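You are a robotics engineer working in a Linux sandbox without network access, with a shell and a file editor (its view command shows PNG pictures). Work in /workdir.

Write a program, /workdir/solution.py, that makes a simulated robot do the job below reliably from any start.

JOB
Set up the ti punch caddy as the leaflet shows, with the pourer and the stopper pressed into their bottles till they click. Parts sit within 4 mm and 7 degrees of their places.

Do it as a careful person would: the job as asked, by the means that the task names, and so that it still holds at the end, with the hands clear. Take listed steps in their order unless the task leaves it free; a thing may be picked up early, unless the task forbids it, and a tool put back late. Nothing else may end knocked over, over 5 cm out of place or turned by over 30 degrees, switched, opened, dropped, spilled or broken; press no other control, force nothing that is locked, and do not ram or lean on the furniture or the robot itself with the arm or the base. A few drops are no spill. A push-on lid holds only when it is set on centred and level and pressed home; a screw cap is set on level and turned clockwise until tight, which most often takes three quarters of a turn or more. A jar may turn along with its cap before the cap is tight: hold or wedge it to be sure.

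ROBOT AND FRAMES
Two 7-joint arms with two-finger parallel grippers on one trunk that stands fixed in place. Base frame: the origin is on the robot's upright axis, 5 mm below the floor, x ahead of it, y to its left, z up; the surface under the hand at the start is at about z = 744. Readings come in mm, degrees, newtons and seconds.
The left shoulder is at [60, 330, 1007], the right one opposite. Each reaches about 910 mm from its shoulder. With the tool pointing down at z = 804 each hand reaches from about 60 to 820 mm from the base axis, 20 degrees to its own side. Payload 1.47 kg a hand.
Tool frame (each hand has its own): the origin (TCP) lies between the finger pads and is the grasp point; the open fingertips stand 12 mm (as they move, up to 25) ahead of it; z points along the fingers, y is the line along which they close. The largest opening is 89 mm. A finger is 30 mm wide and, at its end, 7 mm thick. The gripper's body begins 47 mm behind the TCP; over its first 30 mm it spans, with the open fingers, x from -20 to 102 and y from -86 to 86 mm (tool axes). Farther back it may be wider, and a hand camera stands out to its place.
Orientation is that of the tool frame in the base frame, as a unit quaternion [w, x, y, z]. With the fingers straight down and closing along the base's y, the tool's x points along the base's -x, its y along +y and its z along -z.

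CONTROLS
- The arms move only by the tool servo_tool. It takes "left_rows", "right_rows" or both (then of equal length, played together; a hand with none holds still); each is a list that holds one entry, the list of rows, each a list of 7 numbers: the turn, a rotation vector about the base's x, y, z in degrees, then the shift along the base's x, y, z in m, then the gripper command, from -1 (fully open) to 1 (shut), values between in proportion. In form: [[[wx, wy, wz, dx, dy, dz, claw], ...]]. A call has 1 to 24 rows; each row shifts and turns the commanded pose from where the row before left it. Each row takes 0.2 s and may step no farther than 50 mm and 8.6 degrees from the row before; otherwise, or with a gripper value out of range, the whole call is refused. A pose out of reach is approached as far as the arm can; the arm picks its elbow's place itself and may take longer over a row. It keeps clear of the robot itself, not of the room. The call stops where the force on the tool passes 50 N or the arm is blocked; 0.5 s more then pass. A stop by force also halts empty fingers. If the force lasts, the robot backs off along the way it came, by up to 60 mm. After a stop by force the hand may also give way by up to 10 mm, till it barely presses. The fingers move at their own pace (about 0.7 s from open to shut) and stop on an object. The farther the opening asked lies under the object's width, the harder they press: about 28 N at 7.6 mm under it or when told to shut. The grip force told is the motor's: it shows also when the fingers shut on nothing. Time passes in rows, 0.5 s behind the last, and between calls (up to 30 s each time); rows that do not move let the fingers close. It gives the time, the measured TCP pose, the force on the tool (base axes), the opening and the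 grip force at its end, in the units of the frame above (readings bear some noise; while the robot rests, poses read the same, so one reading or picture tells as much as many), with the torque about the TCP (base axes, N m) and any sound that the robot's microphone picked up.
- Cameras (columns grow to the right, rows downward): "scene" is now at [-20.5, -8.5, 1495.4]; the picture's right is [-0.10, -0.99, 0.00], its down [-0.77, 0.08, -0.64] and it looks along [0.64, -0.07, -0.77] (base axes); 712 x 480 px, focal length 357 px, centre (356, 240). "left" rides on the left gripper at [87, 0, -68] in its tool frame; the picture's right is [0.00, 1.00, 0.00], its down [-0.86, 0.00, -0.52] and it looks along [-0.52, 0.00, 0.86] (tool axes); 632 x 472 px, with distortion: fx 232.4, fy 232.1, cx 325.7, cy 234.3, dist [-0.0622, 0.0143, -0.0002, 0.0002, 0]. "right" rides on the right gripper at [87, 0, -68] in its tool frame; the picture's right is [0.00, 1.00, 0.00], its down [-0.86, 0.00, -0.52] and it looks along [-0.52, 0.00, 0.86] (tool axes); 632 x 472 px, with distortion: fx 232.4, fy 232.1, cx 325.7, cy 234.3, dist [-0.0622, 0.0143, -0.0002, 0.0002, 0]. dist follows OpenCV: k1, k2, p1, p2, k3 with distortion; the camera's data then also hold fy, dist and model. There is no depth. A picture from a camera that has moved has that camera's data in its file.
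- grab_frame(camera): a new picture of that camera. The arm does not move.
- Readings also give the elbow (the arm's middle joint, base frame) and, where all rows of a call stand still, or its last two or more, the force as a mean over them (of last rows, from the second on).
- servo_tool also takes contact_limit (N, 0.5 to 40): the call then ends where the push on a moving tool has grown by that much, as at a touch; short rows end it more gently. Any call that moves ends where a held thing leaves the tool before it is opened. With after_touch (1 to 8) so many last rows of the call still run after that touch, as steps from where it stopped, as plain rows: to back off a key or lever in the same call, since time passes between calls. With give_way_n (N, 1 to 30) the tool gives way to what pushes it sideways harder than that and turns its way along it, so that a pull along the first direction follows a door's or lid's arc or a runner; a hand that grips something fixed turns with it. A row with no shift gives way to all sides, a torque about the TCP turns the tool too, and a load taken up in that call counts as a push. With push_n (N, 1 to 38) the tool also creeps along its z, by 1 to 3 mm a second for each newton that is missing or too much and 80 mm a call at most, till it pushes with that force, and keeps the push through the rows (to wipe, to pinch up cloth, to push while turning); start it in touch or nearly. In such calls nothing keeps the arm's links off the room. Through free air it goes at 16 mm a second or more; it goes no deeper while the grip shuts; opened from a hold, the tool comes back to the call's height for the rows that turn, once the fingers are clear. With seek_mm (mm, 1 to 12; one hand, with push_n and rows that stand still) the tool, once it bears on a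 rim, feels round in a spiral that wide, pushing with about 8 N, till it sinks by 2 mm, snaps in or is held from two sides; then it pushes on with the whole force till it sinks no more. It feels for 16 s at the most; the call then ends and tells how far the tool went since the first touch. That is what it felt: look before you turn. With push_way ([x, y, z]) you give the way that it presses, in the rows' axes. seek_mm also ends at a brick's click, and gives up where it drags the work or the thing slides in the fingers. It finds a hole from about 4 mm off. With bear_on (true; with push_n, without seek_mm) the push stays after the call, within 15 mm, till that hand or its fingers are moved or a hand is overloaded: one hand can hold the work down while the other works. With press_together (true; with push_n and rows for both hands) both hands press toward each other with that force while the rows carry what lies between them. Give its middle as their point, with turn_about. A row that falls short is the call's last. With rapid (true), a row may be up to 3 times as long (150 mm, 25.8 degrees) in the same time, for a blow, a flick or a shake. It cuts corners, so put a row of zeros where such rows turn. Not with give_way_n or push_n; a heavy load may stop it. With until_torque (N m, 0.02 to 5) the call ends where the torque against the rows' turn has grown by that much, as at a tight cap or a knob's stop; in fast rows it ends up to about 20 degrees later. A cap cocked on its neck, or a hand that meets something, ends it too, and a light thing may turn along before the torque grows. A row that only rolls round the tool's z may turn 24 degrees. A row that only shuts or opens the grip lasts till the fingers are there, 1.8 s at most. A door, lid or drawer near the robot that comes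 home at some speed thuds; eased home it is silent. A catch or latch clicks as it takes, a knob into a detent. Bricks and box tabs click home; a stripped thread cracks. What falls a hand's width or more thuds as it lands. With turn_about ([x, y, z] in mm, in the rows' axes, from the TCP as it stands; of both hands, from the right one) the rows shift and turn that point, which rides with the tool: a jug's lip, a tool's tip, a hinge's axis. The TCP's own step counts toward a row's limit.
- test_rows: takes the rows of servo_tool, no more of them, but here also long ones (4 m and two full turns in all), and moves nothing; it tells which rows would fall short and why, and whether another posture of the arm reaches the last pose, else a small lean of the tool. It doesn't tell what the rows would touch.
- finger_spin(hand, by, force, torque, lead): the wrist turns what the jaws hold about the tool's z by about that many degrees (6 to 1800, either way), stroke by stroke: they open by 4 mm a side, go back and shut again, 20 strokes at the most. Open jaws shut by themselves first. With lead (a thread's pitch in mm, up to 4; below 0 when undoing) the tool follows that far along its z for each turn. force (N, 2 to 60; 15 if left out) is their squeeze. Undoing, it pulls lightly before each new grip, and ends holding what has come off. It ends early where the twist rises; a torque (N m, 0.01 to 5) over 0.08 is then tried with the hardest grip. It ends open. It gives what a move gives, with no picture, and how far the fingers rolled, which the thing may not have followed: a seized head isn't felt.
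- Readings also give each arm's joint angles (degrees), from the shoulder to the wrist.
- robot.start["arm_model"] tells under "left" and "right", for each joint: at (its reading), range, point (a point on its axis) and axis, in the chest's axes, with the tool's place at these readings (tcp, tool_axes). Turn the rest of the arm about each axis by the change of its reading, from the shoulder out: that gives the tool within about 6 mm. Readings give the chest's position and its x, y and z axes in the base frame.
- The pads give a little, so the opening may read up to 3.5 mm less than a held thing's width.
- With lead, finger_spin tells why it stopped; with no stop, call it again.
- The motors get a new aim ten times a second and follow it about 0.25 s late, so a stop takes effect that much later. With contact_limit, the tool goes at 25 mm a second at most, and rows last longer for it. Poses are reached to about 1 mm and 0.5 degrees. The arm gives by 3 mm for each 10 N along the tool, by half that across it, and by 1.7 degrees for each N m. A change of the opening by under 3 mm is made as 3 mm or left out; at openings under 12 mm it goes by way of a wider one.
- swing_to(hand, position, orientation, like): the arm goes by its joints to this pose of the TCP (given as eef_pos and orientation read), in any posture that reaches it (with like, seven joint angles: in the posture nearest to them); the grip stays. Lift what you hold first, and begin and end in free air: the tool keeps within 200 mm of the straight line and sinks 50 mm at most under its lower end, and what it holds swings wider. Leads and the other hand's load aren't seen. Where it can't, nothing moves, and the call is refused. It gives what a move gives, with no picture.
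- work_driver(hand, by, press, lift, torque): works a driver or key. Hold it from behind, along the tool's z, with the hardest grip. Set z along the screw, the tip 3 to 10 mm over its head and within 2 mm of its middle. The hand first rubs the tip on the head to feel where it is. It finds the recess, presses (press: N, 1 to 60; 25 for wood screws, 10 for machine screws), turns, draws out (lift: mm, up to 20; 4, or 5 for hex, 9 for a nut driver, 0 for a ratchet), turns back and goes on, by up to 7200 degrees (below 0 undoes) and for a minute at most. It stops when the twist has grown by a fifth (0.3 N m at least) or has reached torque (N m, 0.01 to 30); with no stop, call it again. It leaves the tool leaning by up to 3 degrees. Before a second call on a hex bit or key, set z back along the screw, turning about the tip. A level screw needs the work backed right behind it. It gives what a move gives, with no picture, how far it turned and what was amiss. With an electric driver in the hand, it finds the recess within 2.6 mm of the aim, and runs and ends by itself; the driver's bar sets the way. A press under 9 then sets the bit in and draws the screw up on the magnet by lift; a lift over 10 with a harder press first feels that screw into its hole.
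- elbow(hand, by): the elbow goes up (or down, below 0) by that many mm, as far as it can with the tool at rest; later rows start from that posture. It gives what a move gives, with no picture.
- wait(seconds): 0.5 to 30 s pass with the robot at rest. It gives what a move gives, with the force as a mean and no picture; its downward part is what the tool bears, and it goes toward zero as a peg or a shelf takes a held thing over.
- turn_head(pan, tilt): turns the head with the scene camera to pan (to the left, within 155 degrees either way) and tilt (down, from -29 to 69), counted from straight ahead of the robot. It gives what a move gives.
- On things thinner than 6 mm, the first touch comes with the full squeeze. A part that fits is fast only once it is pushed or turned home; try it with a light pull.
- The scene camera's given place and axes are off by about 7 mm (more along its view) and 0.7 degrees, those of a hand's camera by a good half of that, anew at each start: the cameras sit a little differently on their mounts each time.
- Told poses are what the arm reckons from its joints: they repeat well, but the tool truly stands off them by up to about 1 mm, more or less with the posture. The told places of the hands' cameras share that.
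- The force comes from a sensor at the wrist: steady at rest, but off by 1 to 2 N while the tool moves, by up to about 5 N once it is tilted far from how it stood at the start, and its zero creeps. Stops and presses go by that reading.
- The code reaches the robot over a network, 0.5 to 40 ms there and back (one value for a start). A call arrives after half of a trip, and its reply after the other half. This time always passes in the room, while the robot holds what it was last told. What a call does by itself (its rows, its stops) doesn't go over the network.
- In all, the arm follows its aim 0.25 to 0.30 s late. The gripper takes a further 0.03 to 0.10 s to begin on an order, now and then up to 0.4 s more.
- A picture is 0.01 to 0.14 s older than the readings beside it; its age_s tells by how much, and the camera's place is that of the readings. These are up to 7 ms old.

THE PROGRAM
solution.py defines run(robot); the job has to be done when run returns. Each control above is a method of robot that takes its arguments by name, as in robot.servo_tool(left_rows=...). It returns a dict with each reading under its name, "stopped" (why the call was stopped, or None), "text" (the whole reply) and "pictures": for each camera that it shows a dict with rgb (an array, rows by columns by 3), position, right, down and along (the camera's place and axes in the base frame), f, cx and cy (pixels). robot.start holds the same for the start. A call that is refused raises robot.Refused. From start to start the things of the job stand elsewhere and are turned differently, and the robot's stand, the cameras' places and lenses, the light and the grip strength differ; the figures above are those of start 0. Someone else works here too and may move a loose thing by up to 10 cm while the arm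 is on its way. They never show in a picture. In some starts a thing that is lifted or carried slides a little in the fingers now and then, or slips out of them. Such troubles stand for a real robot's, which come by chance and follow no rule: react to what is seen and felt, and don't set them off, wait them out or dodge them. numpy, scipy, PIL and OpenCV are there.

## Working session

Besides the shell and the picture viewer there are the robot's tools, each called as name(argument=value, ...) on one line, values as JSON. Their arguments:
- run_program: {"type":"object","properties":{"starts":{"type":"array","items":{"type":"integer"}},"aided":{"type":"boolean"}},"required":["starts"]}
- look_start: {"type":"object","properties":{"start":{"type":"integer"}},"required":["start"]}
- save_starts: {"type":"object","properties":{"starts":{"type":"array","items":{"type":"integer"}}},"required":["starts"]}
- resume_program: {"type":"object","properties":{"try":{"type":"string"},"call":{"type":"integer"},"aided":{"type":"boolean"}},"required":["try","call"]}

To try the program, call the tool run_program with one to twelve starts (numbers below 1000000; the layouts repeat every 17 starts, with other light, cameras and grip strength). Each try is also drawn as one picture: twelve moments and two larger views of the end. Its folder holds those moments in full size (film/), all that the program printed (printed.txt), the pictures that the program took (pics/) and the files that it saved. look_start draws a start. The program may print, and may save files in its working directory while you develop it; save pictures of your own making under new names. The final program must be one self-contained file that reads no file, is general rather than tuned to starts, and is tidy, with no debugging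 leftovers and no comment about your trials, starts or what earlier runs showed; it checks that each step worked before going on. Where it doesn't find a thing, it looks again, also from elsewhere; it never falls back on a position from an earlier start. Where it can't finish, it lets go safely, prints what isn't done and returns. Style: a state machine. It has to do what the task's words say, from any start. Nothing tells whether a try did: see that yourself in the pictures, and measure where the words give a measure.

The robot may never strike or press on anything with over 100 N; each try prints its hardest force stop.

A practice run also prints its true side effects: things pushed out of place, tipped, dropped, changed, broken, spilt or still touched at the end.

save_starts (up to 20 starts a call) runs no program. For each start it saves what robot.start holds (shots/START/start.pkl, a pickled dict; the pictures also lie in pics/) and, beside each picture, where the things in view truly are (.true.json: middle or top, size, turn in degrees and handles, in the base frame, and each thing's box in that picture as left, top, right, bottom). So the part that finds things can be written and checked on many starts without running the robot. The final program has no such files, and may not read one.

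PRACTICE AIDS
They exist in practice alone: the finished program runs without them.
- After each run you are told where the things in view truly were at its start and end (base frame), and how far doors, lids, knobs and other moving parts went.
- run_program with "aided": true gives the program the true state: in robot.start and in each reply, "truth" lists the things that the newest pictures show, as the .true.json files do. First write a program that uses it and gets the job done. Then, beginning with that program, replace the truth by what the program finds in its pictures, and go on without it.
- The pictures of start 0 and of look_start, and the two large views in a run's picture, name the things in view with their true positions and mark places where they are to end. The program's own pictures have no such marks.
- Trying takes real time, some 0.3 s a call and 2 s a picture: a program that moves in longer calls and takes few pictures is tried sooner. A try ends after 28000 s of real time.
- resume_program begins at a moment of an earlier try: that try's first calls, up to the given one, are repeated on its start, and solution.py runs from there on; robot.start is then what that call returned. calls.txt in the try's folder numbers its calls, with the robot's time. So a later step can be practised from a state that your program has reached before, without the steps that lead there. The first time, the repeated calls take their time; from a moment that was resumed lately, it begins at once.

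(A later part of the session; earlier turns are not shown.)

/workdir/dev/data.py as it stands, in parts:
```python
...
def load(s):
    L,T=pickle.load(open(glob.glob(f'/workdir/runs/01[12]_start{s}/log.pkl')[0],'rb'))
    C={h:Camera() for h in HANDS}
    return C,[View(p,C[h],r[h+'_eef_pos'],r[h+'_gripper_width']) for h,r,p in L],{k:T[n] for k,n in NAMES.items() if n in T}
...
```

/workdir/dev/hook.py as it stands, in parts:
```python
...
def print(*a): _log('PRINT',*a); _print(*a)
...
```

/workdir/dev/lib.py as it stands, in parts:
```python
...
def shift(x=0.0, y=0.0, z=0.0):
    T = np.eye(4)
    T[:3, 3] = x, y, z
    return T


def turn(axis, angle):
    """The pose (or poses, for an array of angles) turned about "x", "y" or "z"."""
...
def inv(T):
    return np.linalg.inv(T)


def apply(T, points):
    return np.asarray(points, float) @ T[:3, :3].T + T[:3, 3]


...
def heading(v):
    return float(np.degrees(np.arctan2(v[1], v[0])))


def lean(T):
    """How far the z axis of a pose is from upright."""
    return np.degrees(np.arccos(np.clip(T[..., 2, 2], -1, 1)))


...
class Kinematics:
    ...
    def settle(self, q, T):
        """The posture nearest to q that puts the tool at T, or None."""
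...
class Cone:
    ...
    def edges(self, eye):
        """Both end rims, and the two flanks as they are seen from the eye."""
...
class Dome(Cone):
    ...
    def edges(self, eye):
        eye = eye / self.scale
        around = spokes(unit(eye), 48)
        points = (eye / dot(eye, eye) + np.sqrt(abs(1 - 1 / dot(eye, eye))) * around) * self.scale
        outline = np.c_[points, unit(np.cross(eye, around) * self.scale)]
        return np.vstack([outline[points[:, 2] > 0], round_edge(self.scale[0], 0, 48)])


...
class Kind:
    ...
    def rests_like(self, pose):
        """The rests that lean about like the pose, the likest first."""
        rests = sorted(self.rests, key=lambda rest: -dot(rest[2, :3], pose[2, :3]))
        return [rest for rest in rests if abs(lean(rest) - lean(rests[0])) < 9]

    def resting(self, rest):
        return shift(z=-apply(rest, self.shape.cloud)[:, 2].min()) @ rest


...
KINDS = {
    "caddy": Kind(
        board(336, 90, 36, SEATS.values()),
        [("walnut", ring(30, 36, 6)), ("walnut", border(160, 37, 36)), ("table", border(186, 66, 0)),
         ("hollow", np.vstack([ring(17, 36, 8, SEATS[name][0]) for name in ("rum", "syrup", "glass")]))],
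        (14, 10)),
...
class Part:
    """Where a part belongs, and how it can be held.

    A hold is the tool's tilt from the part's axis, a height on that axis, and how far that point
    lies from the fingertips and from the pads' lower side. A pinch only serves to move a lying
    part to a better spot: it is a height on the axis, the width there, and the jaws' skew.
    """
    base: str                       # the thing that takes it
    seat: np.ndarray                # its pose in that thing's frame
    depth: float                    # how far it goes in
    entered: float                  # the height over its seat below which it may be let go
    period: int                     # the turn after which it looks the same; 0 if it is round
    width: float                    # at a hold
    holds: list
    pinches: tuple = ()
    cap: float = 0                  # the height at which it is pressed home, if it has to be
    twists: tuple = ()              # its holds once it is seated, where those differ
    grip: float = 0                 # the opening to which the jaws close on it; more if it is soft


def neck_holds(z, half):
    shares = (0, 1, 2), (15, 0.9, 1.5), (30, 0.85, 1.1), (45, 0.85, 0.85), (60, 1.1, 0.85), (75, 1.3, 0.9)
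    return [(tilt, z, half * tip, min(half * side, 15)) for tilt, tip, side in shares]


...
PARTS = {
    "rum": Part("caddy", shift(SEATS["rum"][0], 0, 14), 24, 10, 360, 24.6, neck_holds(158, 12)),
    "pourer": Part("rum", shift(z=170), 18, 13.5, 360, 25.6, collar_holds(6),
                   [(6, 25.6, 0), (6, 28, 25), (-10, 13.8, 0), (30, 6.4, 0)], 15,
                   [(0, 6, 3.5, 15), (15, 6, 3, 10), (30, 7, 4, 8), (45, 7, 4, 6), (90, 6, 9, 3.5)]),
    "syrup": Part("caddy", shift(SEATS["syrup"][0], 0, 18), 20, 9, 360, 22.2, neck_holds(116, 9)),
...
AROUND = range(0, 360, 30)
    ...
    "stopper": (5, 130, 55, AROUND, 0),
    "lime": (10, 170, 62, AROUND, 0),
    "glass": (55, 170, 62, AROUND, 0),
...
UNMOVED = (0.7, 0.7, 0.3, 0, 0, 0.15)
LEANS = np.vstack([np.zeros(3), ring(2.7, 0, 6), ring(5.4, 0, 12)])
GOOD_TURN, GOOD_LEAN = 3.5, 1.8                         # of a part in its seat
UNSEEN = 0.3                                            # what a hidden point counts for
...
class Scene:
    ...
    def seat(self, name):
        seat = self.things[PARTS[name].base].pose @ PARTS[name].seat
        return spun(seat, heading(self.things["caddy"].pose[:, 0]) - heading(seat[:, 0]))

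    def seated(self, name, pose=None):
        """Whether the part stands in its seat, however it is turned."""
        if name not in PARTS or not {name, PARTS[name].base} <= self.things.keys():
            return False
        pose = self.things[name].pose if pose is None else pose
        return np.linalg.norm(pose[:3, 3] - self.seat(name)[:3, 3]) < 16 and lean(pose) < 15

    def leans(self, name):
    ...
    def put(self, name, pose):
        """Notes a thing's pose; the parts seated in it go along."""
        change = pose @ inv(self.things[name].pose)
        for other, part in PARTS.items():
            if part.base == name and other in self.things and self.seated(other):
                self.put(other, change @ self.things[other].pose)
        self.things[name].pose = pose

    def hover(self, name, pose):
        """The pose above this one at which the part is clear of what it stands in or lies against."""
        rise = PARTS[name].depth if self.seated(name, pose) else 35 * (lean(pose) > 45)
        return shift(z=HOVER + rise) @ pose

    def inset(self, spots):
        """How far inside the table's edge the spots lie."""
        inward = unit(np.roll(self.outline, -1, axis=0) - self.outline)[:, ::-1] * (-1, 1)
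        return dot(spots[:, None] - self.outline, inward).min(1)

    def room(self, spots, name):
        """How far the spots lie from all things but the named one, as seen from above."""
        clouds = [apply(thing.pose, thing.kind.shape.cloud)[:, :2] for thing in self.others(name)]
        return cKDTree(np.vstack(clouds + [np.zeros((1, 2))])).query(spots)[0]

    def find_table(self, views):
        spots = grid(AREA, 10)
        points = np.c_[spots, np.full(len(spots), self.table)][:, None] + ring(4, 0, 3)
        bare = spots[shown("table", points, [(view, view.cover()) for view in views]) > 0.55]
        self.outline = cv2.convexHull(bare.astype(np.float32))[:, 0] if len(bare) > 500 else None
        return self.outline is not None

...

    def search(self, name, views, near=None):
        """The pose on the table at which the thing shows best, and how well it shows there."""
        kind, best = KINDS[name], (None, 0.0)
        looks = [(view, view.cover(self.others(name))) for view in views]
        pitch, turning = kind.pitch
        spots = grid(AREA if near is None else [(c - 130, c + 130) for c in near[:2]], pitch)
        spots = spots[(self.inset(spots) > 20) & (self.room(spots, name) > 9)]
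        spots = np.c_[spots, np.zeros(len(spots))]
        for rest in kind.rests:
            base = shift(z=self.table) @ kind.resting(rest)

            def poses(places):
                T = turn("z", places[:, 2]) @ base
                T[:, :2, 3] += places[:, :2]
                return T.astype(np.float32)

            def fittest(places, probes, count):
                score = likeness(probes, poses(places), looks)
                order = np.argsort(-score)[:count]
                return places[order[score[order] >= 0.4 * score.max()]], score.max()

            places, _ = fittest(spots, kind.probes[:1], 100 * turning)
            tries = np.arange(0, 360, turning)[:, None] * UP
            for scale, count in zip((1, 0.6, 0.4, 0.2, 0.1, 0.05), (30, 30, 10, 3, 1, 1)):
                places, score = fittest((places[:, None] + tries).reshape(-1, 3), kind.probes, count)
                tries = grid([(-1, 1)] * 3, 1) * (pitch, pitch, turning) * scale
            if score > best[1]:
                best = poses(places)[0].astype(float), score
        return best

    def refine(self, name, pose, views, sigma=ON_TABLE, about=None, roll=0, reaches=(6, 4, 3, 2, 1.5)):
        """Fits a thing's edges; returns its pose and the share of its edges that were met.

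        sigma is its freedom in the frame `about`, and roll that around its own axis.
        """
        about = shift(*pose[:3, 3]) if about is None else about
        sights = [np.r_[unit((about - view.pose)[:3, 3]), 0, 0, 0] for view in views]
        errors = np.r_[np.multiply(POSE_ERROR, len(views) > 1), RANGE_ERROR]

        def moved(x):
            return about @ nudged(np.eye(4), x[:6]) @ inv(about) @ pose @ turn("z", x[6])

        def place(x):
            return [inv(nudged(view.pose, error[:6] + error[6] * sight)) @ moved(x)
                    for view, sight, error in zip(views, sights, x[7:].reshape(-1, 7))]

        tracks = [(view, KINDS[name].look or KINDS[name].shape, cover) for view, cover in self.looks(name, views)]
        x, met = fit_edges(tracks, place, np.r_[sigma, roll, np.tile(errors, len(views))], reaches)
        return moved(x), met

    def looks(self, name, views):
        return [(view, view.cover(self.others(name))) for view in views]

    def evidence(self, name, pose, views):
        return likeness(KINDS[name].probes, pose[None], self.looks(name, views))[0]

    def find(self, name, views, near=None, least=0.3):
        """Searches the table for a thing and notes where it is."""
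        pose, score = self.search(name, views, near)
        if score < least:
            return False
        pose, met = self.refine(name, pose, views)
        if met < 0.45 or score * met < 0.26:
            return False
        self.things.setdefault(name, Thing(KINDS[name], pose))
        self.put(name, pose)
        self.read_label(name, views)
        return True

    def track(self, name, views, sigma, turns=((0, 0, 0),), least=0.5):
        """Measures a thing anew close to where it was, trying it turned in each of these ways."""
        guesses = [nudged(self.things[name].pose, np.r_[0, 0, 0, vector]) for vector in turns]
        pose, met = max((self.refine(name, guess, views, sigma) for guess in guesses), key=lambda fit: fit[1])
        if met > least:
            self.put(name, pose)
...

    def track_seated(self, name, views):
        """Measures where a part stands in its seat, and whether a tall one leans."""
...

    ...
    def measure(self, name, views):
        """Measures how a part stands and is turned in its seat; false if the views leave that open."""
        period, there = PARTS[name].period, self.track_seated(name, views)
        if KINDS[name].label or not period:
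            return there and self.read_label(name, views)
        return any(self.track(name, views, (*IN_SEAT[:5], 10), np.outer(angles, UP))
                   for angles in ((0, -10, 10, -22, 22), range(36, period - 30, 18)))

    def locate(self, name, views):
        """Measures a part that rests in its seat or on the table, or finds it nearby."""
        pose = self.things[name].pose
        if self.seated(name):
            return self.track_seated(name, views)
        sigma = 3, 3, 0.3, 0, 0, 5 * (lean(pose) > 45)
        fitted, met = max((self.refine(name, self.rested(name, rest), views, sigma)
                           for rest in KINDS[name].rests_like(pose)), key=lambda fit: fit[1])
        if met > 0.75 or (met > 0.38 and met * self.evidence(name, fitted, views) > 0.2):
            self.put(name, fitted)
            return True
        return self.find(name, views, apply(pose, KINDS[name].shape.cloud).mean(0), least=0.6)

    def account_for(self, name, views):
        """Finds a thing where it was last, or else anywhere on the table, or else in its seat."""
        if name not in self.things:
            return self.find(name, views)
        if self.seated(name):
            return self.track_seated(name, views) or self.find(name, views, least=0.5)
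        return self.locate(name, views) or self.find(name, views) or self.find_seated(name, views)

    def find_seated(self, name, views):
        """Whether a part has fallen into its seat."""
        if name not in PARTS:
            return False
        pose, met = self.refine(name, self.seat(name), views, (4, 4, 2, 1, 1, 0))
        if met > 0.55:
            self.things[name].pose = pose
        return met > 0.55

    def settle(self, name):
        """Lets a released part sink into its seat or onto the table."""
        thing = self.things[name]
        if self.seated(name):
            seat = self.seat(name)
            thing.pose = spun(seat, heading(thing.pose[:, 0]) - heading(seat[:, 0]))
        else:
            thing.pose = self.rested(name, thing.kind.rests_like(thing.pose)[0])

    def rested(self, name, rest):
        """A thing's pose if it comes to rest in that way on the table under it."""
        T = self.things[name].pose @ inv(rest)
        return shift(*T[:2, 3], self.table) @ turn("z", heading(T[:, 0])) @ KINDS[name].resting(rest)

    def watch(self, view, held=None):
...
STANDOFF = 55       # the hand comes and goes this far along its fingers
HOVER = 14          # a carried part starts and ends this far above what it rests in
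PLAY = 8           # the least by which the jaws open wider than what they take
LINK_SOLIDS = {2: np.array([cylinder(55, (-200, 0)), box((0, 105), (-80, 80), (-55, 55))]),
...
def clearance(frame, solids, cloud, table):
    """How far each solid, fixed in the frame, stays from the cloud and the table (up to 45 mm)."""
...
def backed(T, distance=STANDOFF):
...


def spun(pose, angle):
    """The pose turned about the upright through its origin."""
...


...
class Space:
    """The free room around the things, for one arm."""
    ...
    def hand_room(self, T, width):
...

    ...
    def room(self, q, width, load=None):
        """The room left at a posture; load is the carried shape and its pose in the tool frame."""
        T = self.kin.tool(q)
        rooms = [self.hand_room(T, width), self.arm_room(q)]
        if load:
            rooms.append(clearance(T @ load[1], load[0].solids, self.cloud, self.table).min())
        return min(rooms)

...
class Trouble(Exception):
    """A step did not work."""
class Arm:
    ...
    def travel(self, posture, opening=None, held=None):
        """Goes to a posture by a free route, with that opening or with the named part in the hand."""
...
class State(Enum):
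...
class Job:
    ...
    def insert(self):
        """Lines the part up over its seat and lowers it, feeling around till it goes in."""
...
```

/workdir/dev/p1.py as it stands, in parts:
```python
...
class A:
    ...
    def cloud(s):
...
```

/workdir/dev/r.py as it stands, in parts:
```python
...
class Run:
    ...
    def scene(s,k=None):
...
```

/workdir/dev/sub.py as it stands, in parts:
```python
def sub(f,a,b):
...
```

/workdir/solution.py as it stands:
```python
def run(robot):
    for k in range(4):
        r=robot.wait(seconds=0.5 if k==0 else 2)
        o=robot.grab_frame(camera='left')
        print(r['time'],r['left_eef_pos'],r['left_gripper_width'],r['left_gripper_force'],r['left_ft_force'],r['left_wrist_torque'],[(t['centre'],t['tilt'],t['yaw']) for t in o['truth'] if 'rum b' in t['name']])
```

```bash
cd /workdir && cat src/80_job.py; cat dev/hook.py; cat build.sh L T
```

```text
# ----------------------------------------------------------------- the job

LOOKOUTS = ([(660, 430, 10, 40), (730, 130, -17, 45), (470, 120, -28, 35)],
            [(560, 520, 20, 30), (760, 280, 0, 50), (620, 40, -25, 35), (380, 200, -15, 15)])
MOST_TROUBLES = 16
MOST_PUSH = 44      # N
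MOST_LAG = 27       # mm by which a pressing tool may stay behind its aim and not count as blocked


def probing_pattern():
    """Offsets at which to feel for a seat: a little across the pads (x), and farther along them (y)."""
    spots = [(1.8 * i, 2.1 * (j + i % 2 / 2), 0) for i in range(-2, 3) for j in range(-5, 6)]
    return sorted((s for s in spots if np.hypot(2.6 * s[0], s[1]) < 11), key=lambda s: np.hypot(1.5 * s[0], s[1]))


class State(Enum):
    RISE = auto()
    SURVEY = auto()
    CHOOSE = auto()
    PLAN = auto()
    REACH = auto()
    GRASP = auto()
    ADJUST = auto()
    LIFT = auto()
    CARRY = auto()
    LAY = auto()
    INSERT = auto()
    RELEASE = auto()
    INSPECT = auto()
    PRESS = auto()
    RECOVER = auto()
    FINISH = auto()
    DONE = auto()


class Job:
    """The state machine. Each state is the method of its name, and returns the next state."""

    def __init__(self, robot):
        self.robot, self.scene, self.state = robot, Scene(), State.RISE
        self.arms = [Arm(robot, hand, self.scene) for hand in HANDS]
        self.arms[0].other, self.arms[1].other = self.arms[::-1]
        self.arm, self.name, self.transfer = self.arms[0], None, None
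        self.way_back = None            # the posture over the spot from which the held part came
        self.calibrated = False
        self.placed, self.pressed = {}, {}      # by part, any doubt that is left about that step
        self.spurned = []               # tool poses at which a grasp has failed
        self.visits, self.failures = Counter(), Counter()

    def run(self):
        while self.state is not State.DONE and self.failures.total() < MOST_TROUBLES + 4:
            self.visits[self.state, self.name] += 1
            try:
                self.state = getattr(self, self.state.name.lower())()
            except (Trouble, self.robot.Refused) as trouble:
                print(f"{self.state.name.lower()}: {trouble}")
                self.failures[self.state, self.name] += 1
                self.state = State.RECOVER
        lacking = [doubt for done in (self.placed, self.pressed) for doubt in done.values() if doubt]
        lacking += [f"the {name} is not set" for name in self.undone]
        print(f"Not done: {'; '.join(lacking)}." if lacking else "The caddy is set up.")

    @property
    def undone(self):
        return [name for name, part in PARTS.items()
                if name not in self.placed or (part.cap and name not in self.pressed)]

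    @property
    def failed(self):
        """How often the present state has gone wrong for the present part."""
        return self.failures[self.state, self.name]

    @property
    def thing(self):
        return self.scene.things[self.transfer.name]

    def use(self, arm):
        arm.other.park()
        self.arm = arm

    def accept(self, done, doubt=None):
        """Ticks off the present part among those placed or those pressed."""
        done[self.name] = doubt
        return State.CHOOSE

    def rise(self):
        """Takes both hands up and out to the sides, the outer one first."""
        for arm in sorted(self.arms, key=lambda arm: -arm.side * arm.pose[1, 3]):
            high = shift(z=HIGH - arm.pose[2, 3]) @ arm.pose
            arm.move(high, shift(y=arm.side * PARK[1] - high[1, 3]) @ high, pace=35)
        for arm in self.arms:
            arm.assume(arm.parked)
        return State.SURVEY

    def survey(self):
        """Looks over the table, from more places if something is missing."""
        scene, views = self.scene, []
        for lookouts in LOOKOUTS:
            for arm in (self.arm, self.arm.other):
                self.use(arm)
                for lookout in (*lookouts, PARK):
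                    arm.travel(arm.lookout(*lookout))
                    arm.jaws(OPEN)
                    views.append(arm.look())
            self.calibrated = self.calibrated or scene.orient(views)
            missing = [name for name in KINDS if not (self.calibrated and scene.account_for(name, views))]
            for name in PARTS:
                if name in missing or not scene.seated(name):
                    self.placed.pop(name, None)
                if not scene.seated(name):
                    self.pressed.pop(name, None)
            lost = [name for name in missing if not scene.seated(name)]
            if not lost:
                return State.CHOOSE
        print(f"Not found: {', '.join(lost)}.")
        return State.FINISH

    def choose(self):
        """Turns to the leaflet's next step; after the last, has everything looked over once more."""
        if not self.undone:
            reviewed, self.name = self.name is None or self.visits[State.SURVEY, None] > 1, None
            return State.FINISH if reviewed else State.SURVEY
        self.name = self.undone[0]
        if self.name in self.placed:
            return State.PRESS
        return State.INSPECT if self.scene.seated(self.name) else State.PLAN

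    def plan(self):
        name, seated = self.name, self.scene.seated(self.name)
        spent = self.visits[State.PLAN, name] > 20 or (seated and self.visits[State.ADJUST, name] > 6)
        transfer = None if spent else plan(self.scene, self.arms, name, self.spurned)
        if transfer:
            self.transfer = transfer
            return State.REACH
        if seated:
            return self.accept(self.placed, f"the {name} may be turned or lean in its seat")
        if self.failed < 2:
            raise Trouble(f"no way found to set the {name}")
        return State.FINISH

    def reach(self):
        """Brings the hand before the part and sees whether that is still as planned."""
        transfer, planned = self.transfer, self.thing.pose
        self.use(transfer.arm)
        self.arm.travel(transfer.posture, transfer.width + 2 * PLAY)
        view = self.arm.look()
        self.scene.watch(view)
        if not self.scene.locate(transfer.name, [view]):
            raise Trouble(f"the {transfer.name} is no longer there")
        change = difference(planned @ transfer.grasp, self.thing.pose @ transfer.grasp)
        return State.GRASP if np.abs(change).max() < 8 else State.PLAN

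    def grasp(self):
        arm, transfer = self.arm, self.transfer
        take, space = self.thing.pose @ transfer.grasp, Space(self.scene, arm, [transfer.name])
        arm.jaws(space.opening(take, transfer.width))
        self.spurned.append(take)
        if not (arm.move(backed(take, 35)) and arm.move(take, pace=4, contact_limit=4)):
            arm.move(backed(take))
            raise Trouble(f"the fingers met something on the way to the {transfer.name}")
        arm.jaws(PARTS[transfer.name].grip)
        if not arm.gripping or abs(arm.width - transfer.width) > min(3 + transfer.width / 6, 9):
            self.let_go()
            raise Trouble(f"the fingers missed the {transfer.name}")
        self.spurned.pop()
        if self.scene.seated(transfer.name):
            return State.ADJUST
        along_pads = difference(np.eye(4), inv(arm.pose) @ take) * (1, 0, 1, 0, 1, 0)
        self.thing.pose = arm.pose @ nudged(np.eye(4), along_pads) @ inv(transfer.grasp)
        return State.LIFT

    def check_grip(self):
        if not self.arm.gripping:
            raise Trouble(f"the {self.transfer.name} has left the grip")

    def bring(self, *poses, **options):
        """Moves the held part straight through the poses; false if something stopped it."""
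        grasp = inv(self.thing.pose) @ self.arm.pose
        arrived = self.arm.move(*(pose @ grasp for pose in poses), **options)
        self.thing.pose = self.arm.pose @ inv(grasp)
        self.check_grip()
        return arrived

    def look_in_hand(self):
        """Measures how the part lies in the fingers."""
        name, view = self.transfer.name, self.arm.look()
        self.check_grip()
        if not self.scene.track_held(name, view):
            raise Trouble(f"the {name} has shifted in the grip")
        self.scene.watch(view, name)
        return view

    def let_go(self):
        arm = self.arm
        space = Space(self.scene, arm, [self.transfer.name])
        arm.jaws(space.opening(arm.pose, max(self.transfer.width, arm.width)))
        arm.move(backed(arm.pose, 15), pace=8)
        arm.move(backed(arm.pose, STANDOFF - 15))
        self.way_back = None

    def adjust(self):
        """Turns and straightens a seated part where it stands."""
        poses = righting(PARTS[self.name], self.thing.pose, self.transfer.target)
        self.bring(*(shift(z=1.5) @ pose for pose in poses), poses[-1])
        return State.RELEASE

    def lift(self):
        if not self.bring(self.scene.hover(self.transfer.name, self.thing.pose), pace=8):
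            raise Trouble(f"the {self.transfer.name} does not come free")
        self.way_back = self.arm.joints
        self.look_in_hand()
        return State.CARRY

    def carry(self):
        arm, name, target = self.arm, self.transfer.name, self.transfer.target
        grasp = inv(self.thing.pose) @ arm.pose
        way = [self.scene.hover(name, target) @ grasp, target @ grasp, backed(target @ grasp)]
        posture = Space(self.scene, arm, [name]).posture(way, arm.joints)
        if posture is None:
            raise Trouble(f"the {name} cannot be set down with this grip")
        arm.travel(posture, held=name)
        return State.INSERT if self.scene.seated(name, target) else State.LAY

    def lay(self):
        self.look_in_hand()
        self.bring(shift(z=6) @ self.transfer.target, pace=6)
        self.bring(shift(z=-2) @ self.transfer.target, pace=2.5, contact_limit=3)
        return State.RELEASE

    def insert(self):
        """Lines the part up over its seat and lowers it, feeling around till it goes in."""
        scene, name = self.scene, self.transfer.name
        part = PARTS[name]
        scene.track(part.base, [self.look_in_hand()], UNMOVED)
        moved = (scene.seat(name) - self.transfer.target)[:3, 3]
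        target = self.transfer.target = shift(*moved) @ self.transfer.target
        if np.linalg.norm(moved) > 8:
            return State.CARRY
        for x, y, _ in apply(turn("z", heading(self.arm.pose[:, 1])), probing_pattern()):
            above, home = (shift(x, y, z) @ target for z in (part.depth + 6, 2.5 if part.cap else -2.5))
            self.bring(above, pace=6)
            for limit in (3, 4):
                self.bring(home, pace=2.5, contact_limit=limit)
                if self.thing.pose[2, 3] - target[2, 3] < part.entered:
                    if part.depth < part.entered:
                        self.arm.feel_home()
                    return State.RELEASE
            self.bring(above, pace=6)
        raise Trouble(f"the {name} does not go in")

    def release(self):
        name = self.transfer.name
        self.let_go()
        self.scene.settle(name)
        if self.scene.seated(name):
            return State.INSPECT
        if not self.scene.locate(name, [self.arm.look()]):
            raise Trouble(f"the {name} did not stay where it was laid")
        return State.PLAN

    def inspect(self):
        """Measures a seated part from several sides."""
        name, scene = self.name, self.scene
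        if self.failed > 1:
            return self.accept(self.placed, f"the {name} could not be measured in its seat")
        views = [self.arm.look()]
        while len(views) <= SIGHTS[name][-1] or not scene.measure(name, views):
            if len(views) > 4:
                raise Trouble(f"the {name} does not show in its seat")
            arm, posture = viewpoint(scene, self.arms, self.arm, name, views)
            self.use(arm)
            arm.travel(posture)
            views.append(arm.look())
        if not scene.seated(name) or abs(scene.misturn(name)) > GOOD_TURN or scene.leans(name):
            return State.PLAN
        return self.accept(self.placed)

    def press(self):
        """Presses a plug down with the fingertips till it clicks."""
        name, scene = self.name, self.scene
        if self.failed > 2:
            return self.accept(self.pressed, f"the {name} was not heard to click")
        arm, posture, touch, opening = pressing(scene, self.arms, name)
        self.use(arm)
        arm.travel(posture, opening)
        before = scene.things[name].pose
        scene.track(name, [arm.look()], UNMOVED)
        touch = shift(*(scene.things[name].pose - before)[:3, 3]) @ touch
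        arm.move(backed(touch, 50), shift(z=4) @ touch, pace=5, contact_limit=6)
        if arm.push_till_click():
            self.accept(self.pressed)
        arm.move(shift(z=6) @ touch, pace=8)
        arm.move(backed(touch, 60))
        if name not in self.pressed:
            raise Trouble(f"the {name} did not click")
        if not scene.track(name, [arm.look()], UNMOVED):
            raise Trouble(f"the {name} has given way to the side")
        return State.CHOOSE

    def recover(self):
        """After a step that went wrong, sets down what the hand holds, if possible where it was."""
        arm, way_back, self.way_back = self.arm, self.way_back, None
        for name in (self.name, "pourer"):      # a survey would not show that these have turned
            self.placed.pop(name, None)
        if arm.gripping:
            if way_back is not None:
                arm.travel(way_back, held=self.transfer.name)
            arm.move(shift(z=self.scene.table - arm.pose[2, 3]) @ arm.pose, pace=3, contact_limit=3)
            self.let_go()
        elif self.transfer and arm.opening == PARTS[self.transfer.name].grip:
            clear = shift(z=50) @ arm.pose
            arm.move(clear) or arm.move(clear)      # a slip may still be reported during the first
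        return State.SURVEY if self.failures.total() < MOST_TROUBLES else State.FINISH

    def finish(self):
        self.arm.park()
        return State.DONE


def run(robot):
    Job(robot).run()
# ---- dev hooks
import pickle as _pk, time as _tm, traceback as _tb
np.set_printoptions(precision=1,suppress=True,linewidth=200)
_NAMES={'rum':'small rum bottle','syrup':'small syrup bottle','pourer':'rum pourer','stopper':'syrup stopper','lime':'serving lime','glass':'small punch glass','stick':'forked swizzle stick','caddy':'punch caddy','block':'drying block','leaflet':'leaflet'}
_CEN={'caddy':19,'block':15,'leaflet':132,'rum':85,'syrup':62.5,'lime':12,'glass':35,'stick':97,'stopper':-.5,'pourer':(-1.1,0,21.7)}
_LOG=[];_VIEWS=[];_FITS=[];_ST={'n':0,'t':0,'truth':{}}
_print=print
def _log(*a): _LOG.append(f"[{_ST['n']} {_ST['t']:.0f}s] "+' '.join(str(x) for x in a))
def print(*a): _log('PRINT',*a); _print(*a)
class _R:
    def __init__(s,r): s.r=r; s.start=r.start; s.Refused=r.Refused
    def __getattr__(s,k):
        def f(**a):
            _ST['n']+=1
            try: o=getattr(s.r,k)(**a)
            except s.Refused as e: _log('REFUSED',e,np.array(a.get('like')),np.array(a.get('position'))); raise
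            _ST['t']=o.get('time',_ST['t'])
            if k=='grab_frame':
                _ST['truth']={t['name']:t for t in o.get('truth') or []}; _ST['pic']=o['pictures'][a['camera']]; return o
            if k=='test_rows': _log('   test',o['text'][:150].replace('\n',' ')); return o
            if k=='wait' and 'heard' not in o: return o
            h=a.get('hand') or ('left' if 'left_rows' in a else 'right')
            d=np.sum(a[h+'_rows'][0],0)[3:6]*1000 if k=='servo_tool' else np.abs(np.subtract(a['like'],o[h+'_joint angles'])).max().round() if k=='swing_to' else ''
            _log('   ',k[:5],h[0],d,{x:y for x,y in a.items() if x in('contact_limit','seek_mm')} or '','p',o[h+'_eef_pos'],'f',o[h+'_ft_force'],'w',o[h+'_gripper_width'],'g',round(o[h+'_gripper_force']),o['stopped'] or '',*(f'{x}={o[x]}' for x in o if x=='heard' or 'went' in x))
            return o
        return f
def _wrap(c,n,post=None,pre=None):
    g=getattr(c,n)
    def f(s,*a,**k):
        if pre: pre(s,*a,**k)
        o=g(s,*a,**k)
        if post: post(s,o,*a,**k)
        return o
    setattr(c,n,f)
def _look(s,v):
    v.index=len(_VIEWS); v.truth=_ST['truth']; p=dict(_ST['pic']); p['rgb']=None
    _VIEWS.append((s.hand,p,s.reading('eef_pos'),s.width,v.truth,_ST['n']))
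_wrap(Arm,'look',_look)
def _err(n,P,T):
    t=T.get(_NAMES[n]); c=_CEN[n]
    if not t: return ''
    return f"TRUE-err {apply(P,np.array(c) if np.ndim(c) else c*UP)-t['centre']} yaw {wrap(heading(P[:,0])-t['yaw']):.0f} tilt {lean(P):.0f}/{t['tilt']}"
def _ref(s,o,name,pose,views,*a,**k):
    _log('  fit',len(_FITS),name,[v.index for v in views][-3:],'d',difference(pose,o[0]),f'met {o[1]:.2f} ev {s.evidence(name,o[0],views):.2f}',_err(name,o[0],views[-1].truth))
    _FITS.append((name,pose,[v.index for v in views],a,k,o,{n:t.pose for n,t in s.things.items()}))
_wrap(Scene,'refine',_ref)
_wrap(Scene,'search',lambda s,o,n,*a,**k:_log('  search',n,None if o[0] is None else o[0][:3,3],round(o[1],2)))
_wrap(Scene,'read_label',lambda s,o,n,v:KINDS[n].label and _log('  label',n,o,f'misturn {s.misturn(n):.1f}',_err(n,s.things[n].pose,v[-1].truth)))
def _desc(T): return f'{heading(T[:3,2]+1e-3*T[:3,0]):.0f}/{(180-lean(T))*np.sign(T[2,0]+1e-3):.0f}'
for _s in State:
    if _s is not State.DONE: _wrap(Job,_s.name.lower(),pre=lambda s,_s=_s:_log(_s.name,s.name))
_wrap(Job,'plan',lambda s,o:s.transfer and _log('  plan',s.transfer.name,s.transfer.arm.hand,f'cost {s.transfer.cost:.1f} w {s.transfer.width}',_desc(s.thing.pose@s.transfer.grasp),'>',_desc(s.transfer.target@s.transfer.grasp),s.thing.pose[:3,3],s.transfer.target[:3,3]))
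def run(robot):
    job=Job(_R(robot)); t0=_tm.process_time()
    try: job.run()
    except Exception: print(_tb.format_exc())
    print(f"time {_ST['t']:.0f} calls {_ST['n']} pics {len(_VIEWS)} cpu {_tm.process_time()-t0:.0f}")
    open('log.txt','w').write('\n'.join(_LOG)+'\n')
    _pk.dump((_VIEWS,_FITS,{h:c.mount for h,c in job.scene.cameras.items()},job.scene.table,job.scene.outline,{n:t.pose for n,t in job.scene.things.items()},[a.reply for a in job.arms]),open('log.pkl','wb'))
#!/bin/bash
cd /workdir
cat src/*.py | python3 -c "import sys; print(sys.stdin.read().rstrip())" > dev/lib.py
if [ -n "$1" ]; then (cat dev/lib.py; echo; echo; cat "$@") > solution.py; fi
#!/bin/bash
# L start from-regex [lines]
f=$(ls -d runs/*_start$1 | tail -1)/log.txt
sed -n "/$2/,\$p" $f | sed -e 's/stopped in row [0-9]* ([a-z]* hand): the force on the tool changed by as much as was asked.*got/TOUCH/' -e 's/; the commanded pose is now the measured one//' -e 's/stopped in row [0-9]* ([a-z]* hand)://' -e "s/{'contact_limit': \(.*\)}/c\1/" -e 's/  */ /g' -e 's/,//g' -e 's/TRUE-err/E/' | head -${3:-60}
#!/bin/bash
# T start regex [before] [after] [max]
./L $1 . 99999 | grep -m${5:-1} -B${3:-10} -A${4:-2} -E "$2" | cut -c1-${W:-150}
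```

```bash
cd /workdir && cat dev/sub.py dev/r.py dev/fake.py && ls runs | tail -20 && ls dev
```

```text
def sub(f,a,b):
    import glob
    f=glob.glob(f'/workdir/src/{f}*')[0] if '/' not in f else f
    s=open(f).read(); assert s.count(a)==1,(f,a,s.count(a)); open(f,'w').write(s.replace(a,b))
from data import *
from PIL import Image
class Run:
    def __init__(s,tag):
        s.d=sorted(glob.glob(f'/workdir/runs/*{tag}' if '_' in tag else f'/workdir/runs/*_start{tag}'))[-1]
        s.V,s.F,s.M,s.table,s.outline,s.final,s.replies=pickle.load(open(s.d+'/log.pkl','rb'))
        s.files=[f for f in sorted(glob.glob(s.d+'/pics/*.png'),key=lambda f:int(f.split('/')[-1].split('_')[0])) if '/000_' not in f and 'scene' not in f]
        s.C={h:Camera() for h in HANDS}
        for h in HANDS: s.C[h].mount=s.M[h]
    @lru_cache(None)
    def view(s,i):
        h,p,pos,w,truth,n=s.V[i]; p=dict(p,rgb=np.array(Image.open(s.files[i]).convert('RGB')))
        v=View(p,s.C[h],pos,w); v.truth=truth; v.index=i; return v
    def scene(s,k=None):
        S=Scene(); S.cameras,S.table,S.outline=s.C,s.table,s.outline
        S.things={n:Thing(KINDS[n],p) for n,p in (s.final if k is None else s.F[k][6]).items()}
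        return S
    def crops(s,k,size=260,last=3,pose=None):
        name,p0,vi,a,kw,res,_=s.F[k]; S=s.scene(k); out=[]; P=res[0] if pose is None else pose
        for i in vi[-last:]:
            v=s.view(i); e=(KINDS[name].look or KINDS[name].shape).edges(apply(inv(P),v.pose[:3,3])); W=apply(P,e[:,:3])
            ok=v.sees(W,v.cover(S.others(name))); uv=v.project(W[ok] if ok.sum()>3 else W)
            im=crop(v,uv,size,sc=min(5,size/(np.ptp(np.clip(v.project(W),0,632),axis=0).max()+30))); cv2.putText(im,f'{k} {name} v{i}',(3,14),0,.45,(255,255,255)); out.append(im)
        return out
if __name__=='__main__':
    ims=[]
    for a in sys.argv[1:]:
        tag,ks=a.split(':'); R=Run(tag)
        for k in ks.split(','): ims+=[R.view(int(k[1:])).image] if k[0]=='v' else R.crops(int(k))
    sheet(ims,min(len(ims),5 if ims[0].shape[0]<400 else 2))
from r import *
import lib
np.set_printoptions(precision=1,suppress=True,linewidth=200)
class Rob:
    Refused=RuntimeError
    def __init__(s,st): s.start=st
def arms_for(S,replies=None):
    st=pickle.load(open('/workdir/shots/0/start.pkl','rb'))
    A=[Arm(Rob(st),h,S) for h in HANDS]; A[0].other,A[1].other=A[::-1]
    for i,a in enumerate(A):
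        if replies: a.reply=replies[i]
        else: setq(a,a.lookout(*PARK))
    return A
def setq(a,q,w=None):
    T=a.kinematics.tool(q); a.reply=dict(a.reply); h=a.hand
    a.reply[h+'_joint angles']=q; a.reply[h+'_eef_pos']=T[:3,3]; a.reply[h+'_orientation']=np.roll(Rotation.from_matrix(T[:3,:3]).as_quat(),1)
    if w is not None: a.reply[h+'_gripper_width']=w
022_start13
022_start4
022_start5
022_start8
022_start9
023_start5
024_start0
024_start1
024_start2
024_start3
024_start6
024_start7
025_start10
025_start11
025_start12
025_start14
025_start15
025_start16
025_start7
026_start10
base0.py
base1.py
c1.py
c2.py
data.py
e1.py
e2.py
e3.py
e4.py
e5.py
e6.py
e7.py
fake.py
g1.py
g2.py
g3.py
h1.py
h2.py
hook.py
kin.py
l1.py
l2.py
l3.py
l4.py
l5.py
l6.py
l7.py
l8.py
lib.py
m1.py
m2.py
m3.py
m4.py
metro.py
metro_fn.py
mkresume.py
mounts.pkl
p1.py
p2.py
q1.py
q2.py
q3.py
r.py
s9.py
sub.py
t1.py
t2.py
t3.py
t4.py
t5.py
t6.py
t7.py
t8.py
tr.py
x1.py
x2.py
x6.npy
x6b.npy
```

```bash
cd /workdir && cat > /tmp/e.py <<'EOF'
import sys; sys.path.insert(0,'dev')
from sub import sub
# locate
sub('50','''        sigma = 3, 3, 0.3, 0, 0, 5 * (lean(pose) > 45)
        fitted, met = max((self.refine(name, self.rested(name, rest), views, sigma)
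                           for rest in KINDS[name].rests_like(pose)), key=lambda fit: fit[1])
        if met > 0.75 or (met > 0.38 and met * self.evidence(name, fitted, views) > 0.2):
            self.put(name, fitted)
            return True
        return self.find(name, views, apply(pose, KINDS[name].shape.cloud).mean(0), least=0.6)
''','''        lying, best, merit = lean(pose) > 45, pose, 0
        for (rank, rest), angle in itertools.product(enumerate(KINDS[name].rests_like(pose)), {0, -3 * lying, 3 * lying}):
            fitted, met = self.refine(name, self.rested(name, rest, angle), views, (3, 3, 0.3, 0, 0, 5 * lying))
            if met - 0.08 * rank > merit:
                best, merit = fitted, met - 0.08 * rank
        middle = apply(pose, KINDS[name].shape.cloud).mean(0)
        if merit < 0.75 and self.find(name, views, middle, least=0.6, rival=merit + 0.1):
            return True
        there = merit > 0.55 or (merit > 0.38 and merit * self.evidence(name, best, views) > 0.2)
        if there:
            self.put(name, best)
        return there
''')
sub('50','''    def find(self, name, views, near=None, least=0.3):
        """Searches the table for a thing and notes where it is."""
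        pose, score = self.search(name, views, near)
        if score < least:
            return False
        pose, met = self.refine(name, pose, views)
        if met < 0.45 or score * met < 0.26:
''','''    def find(self, name, views, near=None, least=0.3, rival=0, raised=False):
        """Searches for a thing and notes where it is, unless a rival fit meets more of its edges."""
        pose, score = self.search(name, views, near, raised)
        if score < least:
            return False
        pose, met = self.refine(name, pose, views)
        if met < max(0.45, rival) or score * met < 0.26:
''')
sub('50','''    def search(self, name, views, near=None):
        """The pose on the table at which the thing shows best, and how well it shows there."""
''','''    def search(self, name, views, near=None, raised=False):
        """The pose on the table (if raised, on a board) at which the thing shows best, and how well."""
''')
sub('50','''        spots = spots[(self.inset(spots) > 20) & (self.room(spots, name) > 9)]
        spots = np.c_[spots, np.zeros(len(spots))]
        for rest in kind.rests:
            base = shift(z=self.table) @ kind.resting(rest)

            def poses(places):
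                T = turn("z", places[:, 2]) @ base
                T[:, :2, 3] += places[:, :2]
''','''        free = self.ledge(spots) > 0 if raised else (self.inset(spots) > 20) & (self.room(spots, name) > 9)
        spots = np.c_[spots, np.zeros(len(spots))][free]
        for rest in kind.rests if free.any() else ():
            base = shift(z=self.table) @ kind.resting(rest)

            def poses(places):
                T = turn("z", places[:, 2]) @ base
                T[:, :2, 3] += places[:, :2]
                T[:, 2, 3] += raised and self.ledge(places[:, :2])
''')
sub('50','''    def find_table(self, views):
''','''    def ledge(self, spots):
        """The height of the board that lies at each spot; 0 where the table is bare."""
        heights = np.zeros(len(spots))
        for board in (self.things[name] for name in ("caddy", "block") if name in self.things):
            local = (spots - board.pose[:2, 3]) @ board.pose[:2, :2]
            corner = board.kind.shape.cloud.max(0)
            heights[(np.abs(local) < corner[:2]).all(1)] = corner[2]
        return heights

    def find_table(self, views):
''')
sub('50','''        return self.locate(name, views) or self.find(name, views) or self.find_seated(name, views)
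''','''        if self.locate(name, views) or self.find(name, views):
            return True
        return name in PARTS and (self.find_seated(name, views) or self.find(name, views, raised=True))
''')
sub('50','''"""Finds a thing where it was last, or else anywhere on the table, or else in its seat."""''','''"""Finds a thing where it was last, or else on the table, in its seat or on a board."""''')
sub('50','''        if name not in PARTS:
            return False
        pose, met = self.refine(name, self.seat(name)''','''        pose, met = self.refine(name, self.seat(name)''')
sub('50','''    def settle(self, name):
        """Lets a released part sink into its seat or onto the table."""
        thing = self.things[name]
        if self.seated(name):
''','''    def settle(self, name, inserted):
        """Lets a released part sink into its seat or onto the table."""
        thing = self.things[name]
        if inserted:
''')
sub('50','''    def rested(self, name, rest):
        """A thing's pose if it comes to rest in that way on the table under it."""
        T = self.things[name].pose @ inv(rest)
        return shift(*T[:2, 3], self.table) @ turn("z", heading(T[:, 0])) @ KINDS[name].resting(rest)
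''','''    def rested(self, name, rest, angle=0):
        """A thing's pose if it comes to rest in that way on what is under it, turned by the angle."""
        T = self.things[name].pose @ inv(rest)
        height = self.table + (name in PARTS) * self.ledge(T[None, :2, 3])[0]
        return shift(*T[:2, 3], height) @ turn("z", heading(T[:, 0]) + angle) @ KINDS[name].resting(rest)
''')
sub('50','''        return np.linalg.norm(pose[:3, 3] - self.seat(name)[:3, 3]) < 16 and lean(pose) < 15
''','''        x, y, z = (pose - self.seat(name))[:3, 3]
        return np.hypot(x, y) < (GOOD_OFFSET if PARTS[name].shallow else 14) and abs(z) < 16 and lean(pose) < 15
''')
sub('50','''GOOD_TURN, GOOD_LEAN = 3.5, 1.8                         # of a part in its seat''','''GOOD_OFFSET, GOOD_TURN, GOOD_LEAN = 3.3, 3.5, 1.8       # of a part in its seat''')
sub('50','''        period, there = PARTS[name].period, self.track_seated(name, views)
''','''        if PARTS[name].shallow:
            self.track(PARTS[name].base, views, UNMOVED)
        period, there = PARTS[name].period, self.track_seated(name, views)
''')
sub('50','''        tracks = [(view, KINDS[name].look or KINDS[name].shape, cover) for view, cover in self.looks(name, views)]
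''','''        shape = KINDS[name].look or KINDS[name].shape
        reaches = (20, 12, *reaches) if shape.colour else reaches
        tracks = [(view, shape, cover) for view, cover in self.looks(name, views)]
''')
sub('35','''    grip: float = 0                 # the opening to which the jaws close on it; more if it is soft
''','''    grip: float = 0                 # the opening to which the jaws close on it; more if it is soft

    @property
    def shallow(self):
        """Whether its height does not tell if it is in its seat or on the rim."""
        return self.depth < self.entered
''')
sub('35','"lime": (10, 170, 62, AROUND, 0)','"lime": (10, 170, 62, AROUND, 1)')
sub('80','if part.depth < part.entered:','if part.shallow:')
sub('80','self.scene.settle(name)','self.scene.settle(name, self.scene.seated(name, self.transfer.target))')
# plan budget
sub('80','''        spent = self.visits[State.PLAN, name] > 20 or (seated and self.visits[State.ADJUST, name] > 6)
''','''        spent = self.visits[State.PLAN, name] > (40 if seated else 25) or self.visits[State.ADJUST, name] > 6
''')
# carry
sub('80','''        arm, name, target = self.arm, self.transfer.name, self.transfer.target
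        grasp = inv(self.thing.pose) @ arm.pose
        way = [self.scene.hover(name, target) @ grasp, target @ grasp, backed(target @ grasp)]
        posture = Space(self.scene, arm, [name]).posture(way, arm.joints)
        if posture is None:
            raise Trouble(f"the {name} cannot be set down with this grip")
        arm.travel(posture, held=name)
        return State.INSERT if self.scene.seated(name, target) else State.LAY
''','''        """Takes the part over its target; turned from it, if it has rolled too far in the fingers."""
        arm, name, transfer = self.arm, self.transfer.name, self.transfer
        grasp, space = inv(self.thing.pose) @ arm.pose, Space(self.scene, arm, [name])
        for angle in sorted(range(-45, 46, 5), key=abs):
            target = spun(transfer.target, angle)
            way = [self.scene.hover(name, target) @ grasp, target @ grasp, backed(target @ grasp)]
            posture = space.posture(way, arm.joints)
            if (posture is not None and space.hand_room(way[0], transfer.width) > 0
                    and all(space.hand_room(T, transfer.width + PLAY) > -3 for T in way)):
                transfer.target = target
                arm.travel(posture, held=name)
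                return State.INSERT if self.scene.seated(name, target) else State.LAY
        raise Trouble(f"the {name} cannot be set down with this grip")
''')
sub('60','''HOVER = 14          # a carried part starts and ends this far above what it rests in
PLAY = 8           #''','''HOVER = 27          # a carried part starts and ends this far above what it rests in
SAG = 18            # by which it may slide down in the fingers on its way
PLAY = 8            #''')
sub('60','''        if load:
            rooms.append(clearance(T @ load[1], load[0].solids, self.cloud, self.table).min())
''','''        for sag in (0, SAG) if load else ():
            pose = shift(z=-sag) @ T @ load[1]
            rooms.append(clearance(pose, load[0].solids, self.cloud, self.table - sag).min())
''')
EOF
python3 /tmp/e.py && ./build.sh dev/hook.py && cd dev && cat h1.py p1.py && python3 - <<'EOF'
import json,glob
for s in (16,33,50):
    f=glob.glob(f'/workdir/shots/{s}/pics/*scene*.true.json')[0]
    d=json.load(open(f)); d=d if isinstance(d,list) else d.get('things',d)
    for t in d: print(s,t['name'],t.get('centre'),t.get('yaw'),t.get('tilt'))
EOF
```

```text
from r import *
np.set_printoptions(precision=1,suppress=True)
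CEN={'caddy':19,'block':15,'leaflet':132,'rum':85,'syrup':62.5,'lime':12,'glass':35,'stick':97,'stopper':-.5,'pourer':(-1.1,0,21.7)}
def err(n,P,v):
    t=v.truth.get(NAMES[n]); c=CEN[n]
    return np.full(5,np.nan) if not t else np.r_[apply(P,np.array(c) if np.ndim(c) else c*UP)-t['centre'],lean(P),t['tilt']]
def job(d):
    R=Run(d.split('/')[-1]); out=[]
    for k,f in enumerate(R.F):
        if f[3] and len(f[3])>1 and f[3][0][0]<.3 and f[3][0][1]>0:
            if k and R.F[k-1][2]==f[2] and R.F[k-1][0]==f[0]: continue
            S=R.scene(k); v=R.view(f[2][0]); e0=err(f[0],f[1],v); ok=S.track_held(f[0],v); e1=err(f[0],S.things[f[0]].pose,v)
            out.append((d.split('/')[-1],k,f[0],v.index,e0,e1,ok,f[5][1]))
    return out
if __name__=='__main__':
    from multiprocessing import Pool
    A=sum(Pool(2).map(job,sorted(sum((glob.glob(f'/workdir/runs/{a}*') for a in sys.argv[1:]),[])),1),[])
    for d,k,n,vi,e0,e1,ok,m in A:
        if not ok or max(np.abs(e0[:3]).max(),np.abs(e1[:3]).max())>2.8 or abs(e1[3]-e1[4])>2.5 or abs(e0[3]-e0[4])>3: print(d,k,n,f'v{vi}',e0,e1,ok,round(m,2))
    for n in PARTS:
        E=np.array([np.r_[a[4][:3],a[5][:3]] for a in A if a[2]==n]); print(n,len(E),np.nanmedian(np.abs(E),0) if len(E) else '')
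from t6 import *
D=pickle.load(open('../shots/0/start.pkl','rb'))
class A:
    def __init__(s,h):
        s.hand=h; s.kinematics=Kinematics(D['arm_model'][h],D['chest position']); Q,c=s.kinematics.postures(shift(420,380 if h=='left' else -380,1110)@pointing(0,35)); s.joints=Q[c.argmin()]
    def cloud(s):
        F=s.kinematics.frames(s.joints)
        return np.vstack([apply(F[k],grid(zip(x[:3]-x[3:6],x[:3]+x[3:6]),45)) for k,X in {**LINK_SOLIDS,7:gripper(89)}.items() for x in X])
def desc(T): return f'{heading(T[:3,2]+1e-3*T[:3,0]):.0f}/{(180-lean(T))*np.sign(T[2,0]+1e-3):.0f}'
def f(s):
    S,V,T=restore(s); arms=[A(h) for h in HANDS]; arms[0].other,arms[1].other=arms[::-1]; out=[]
    for n in('rum','syrup'):
        if n in T: S.things[n].pose=shift(*S.things[n].pose[:3,3])@turn('z',T[n]['yaw'])
    for n in PARTS:
        o=n[:4]+':'
        for k in range(4):
            t0=time.time(); t=plan(S,arms,n,())
            if t is None: o+=' NONE'; S.things[n].pose=S.seat(n); break
            if t.name!=n: o+=' MOVE '+t.name; S.things[t.name].pose=t.target; continue
            r=Space(S,t.arm).route(t.arm.joints,t.posture,40)
            o+=f' {t.arm.hand[0].upper()}{t.cost:.0f}{"" if t.width==PARTS[n].width else "w"+str(t.width)} {desc(S.things[n].pose@t.grasp)}>{desc(t.target@t.grasp)}'+(' NOROUTE' if r is None else '')+(f' {time.time()-t0:.0f}s' if time.time()-t0>5 else '')
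            S.things[n].pose=t.target
            if S.seated(n) and abs(wrap(heading(t.target[:,0])-heading(S.seat(n)[:,0]),PARTS[n].period or 1))<2: break
            o+='(seat)' if S.seated(n) else '(table)'
        out.append(o)
    print(s,' | '.join(out),flush=True)
if __name__=='__main__':
    from multiprocessing import Pool
    Pool(2).map(f,[int(a) for a in sys.argv[1:]] or range(17),1)
16 punch caddy [649.0, 314.0, 760.0] -68.0 0
16 small rum bottle [638.0, -34.0, 826.0] -132.0 0
16 small syrup bottle [701.0, 90.0, 803.0] 15.0 0
16 serving lime [844.0, 245.0, 753.0] 6.0 0
16 small punch glass [774.0, -246.0, 776.0] 171.0 0
16 forked swizzle stick [703.0, -137.0, 749.0] 155.0 87
16 rum pourer [743.0, 15.0, 753.0] -55.0 90
16 syrup stopper [923.0, -149.0, 753.0] -109.0 90
16 leaflet [447.0, 67.0, 873.0] 96.0 0
33 punch caddy [649.0, 314.0, 760.0] -68.0 0
33 small rum bottle [638.0, -34.0, 826.0] -132.0 0
33 small syrup bottle [701.0, 90.0, 804.0] 15.0 0
33 serving lime [844.0, 245.0, 753.0] 6.0 0
33 small punch glass [774.0, -246.0, 776.0] 171.0 0
33 forked swizzle stick [703.0, -137.0, 750.0] 155.0 87
33 rum pourer [743.0, 15.0, 753.0] -55.0 90
33 syrup stopper [923.0, -148.0, 753.0] -109.0 90
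33 leaflet [448.0, 65.0, 874.0] 96.0 0
50 punch caddy [649.0, 314.0, 760.0] -68.0 0
50 small rum bottle [638.0, -34.0, 826.0] -132.0 0
50 small syrup bottle [701.0, 90.0, 803.0] 15.0 0
50 serving lime [844.0, 245.0, 753.0] 6.0 0
50 small punch glass [774.0, -246.0, 776.0] 171.0 0
50 forked swizzle stick [703.0, -137.0, 749.0] 155.0 87
50 rum pourer [743.0, 15.0, 753.0] -55.0 90
50 syrup stopper [923.0, -148.0, 753.0] -109.0 90
50 leaflet [445.0, 58.0, 873.0] 95.0 0
50 drying block [833.0, 67.0, 756.0] 96.0 0
```

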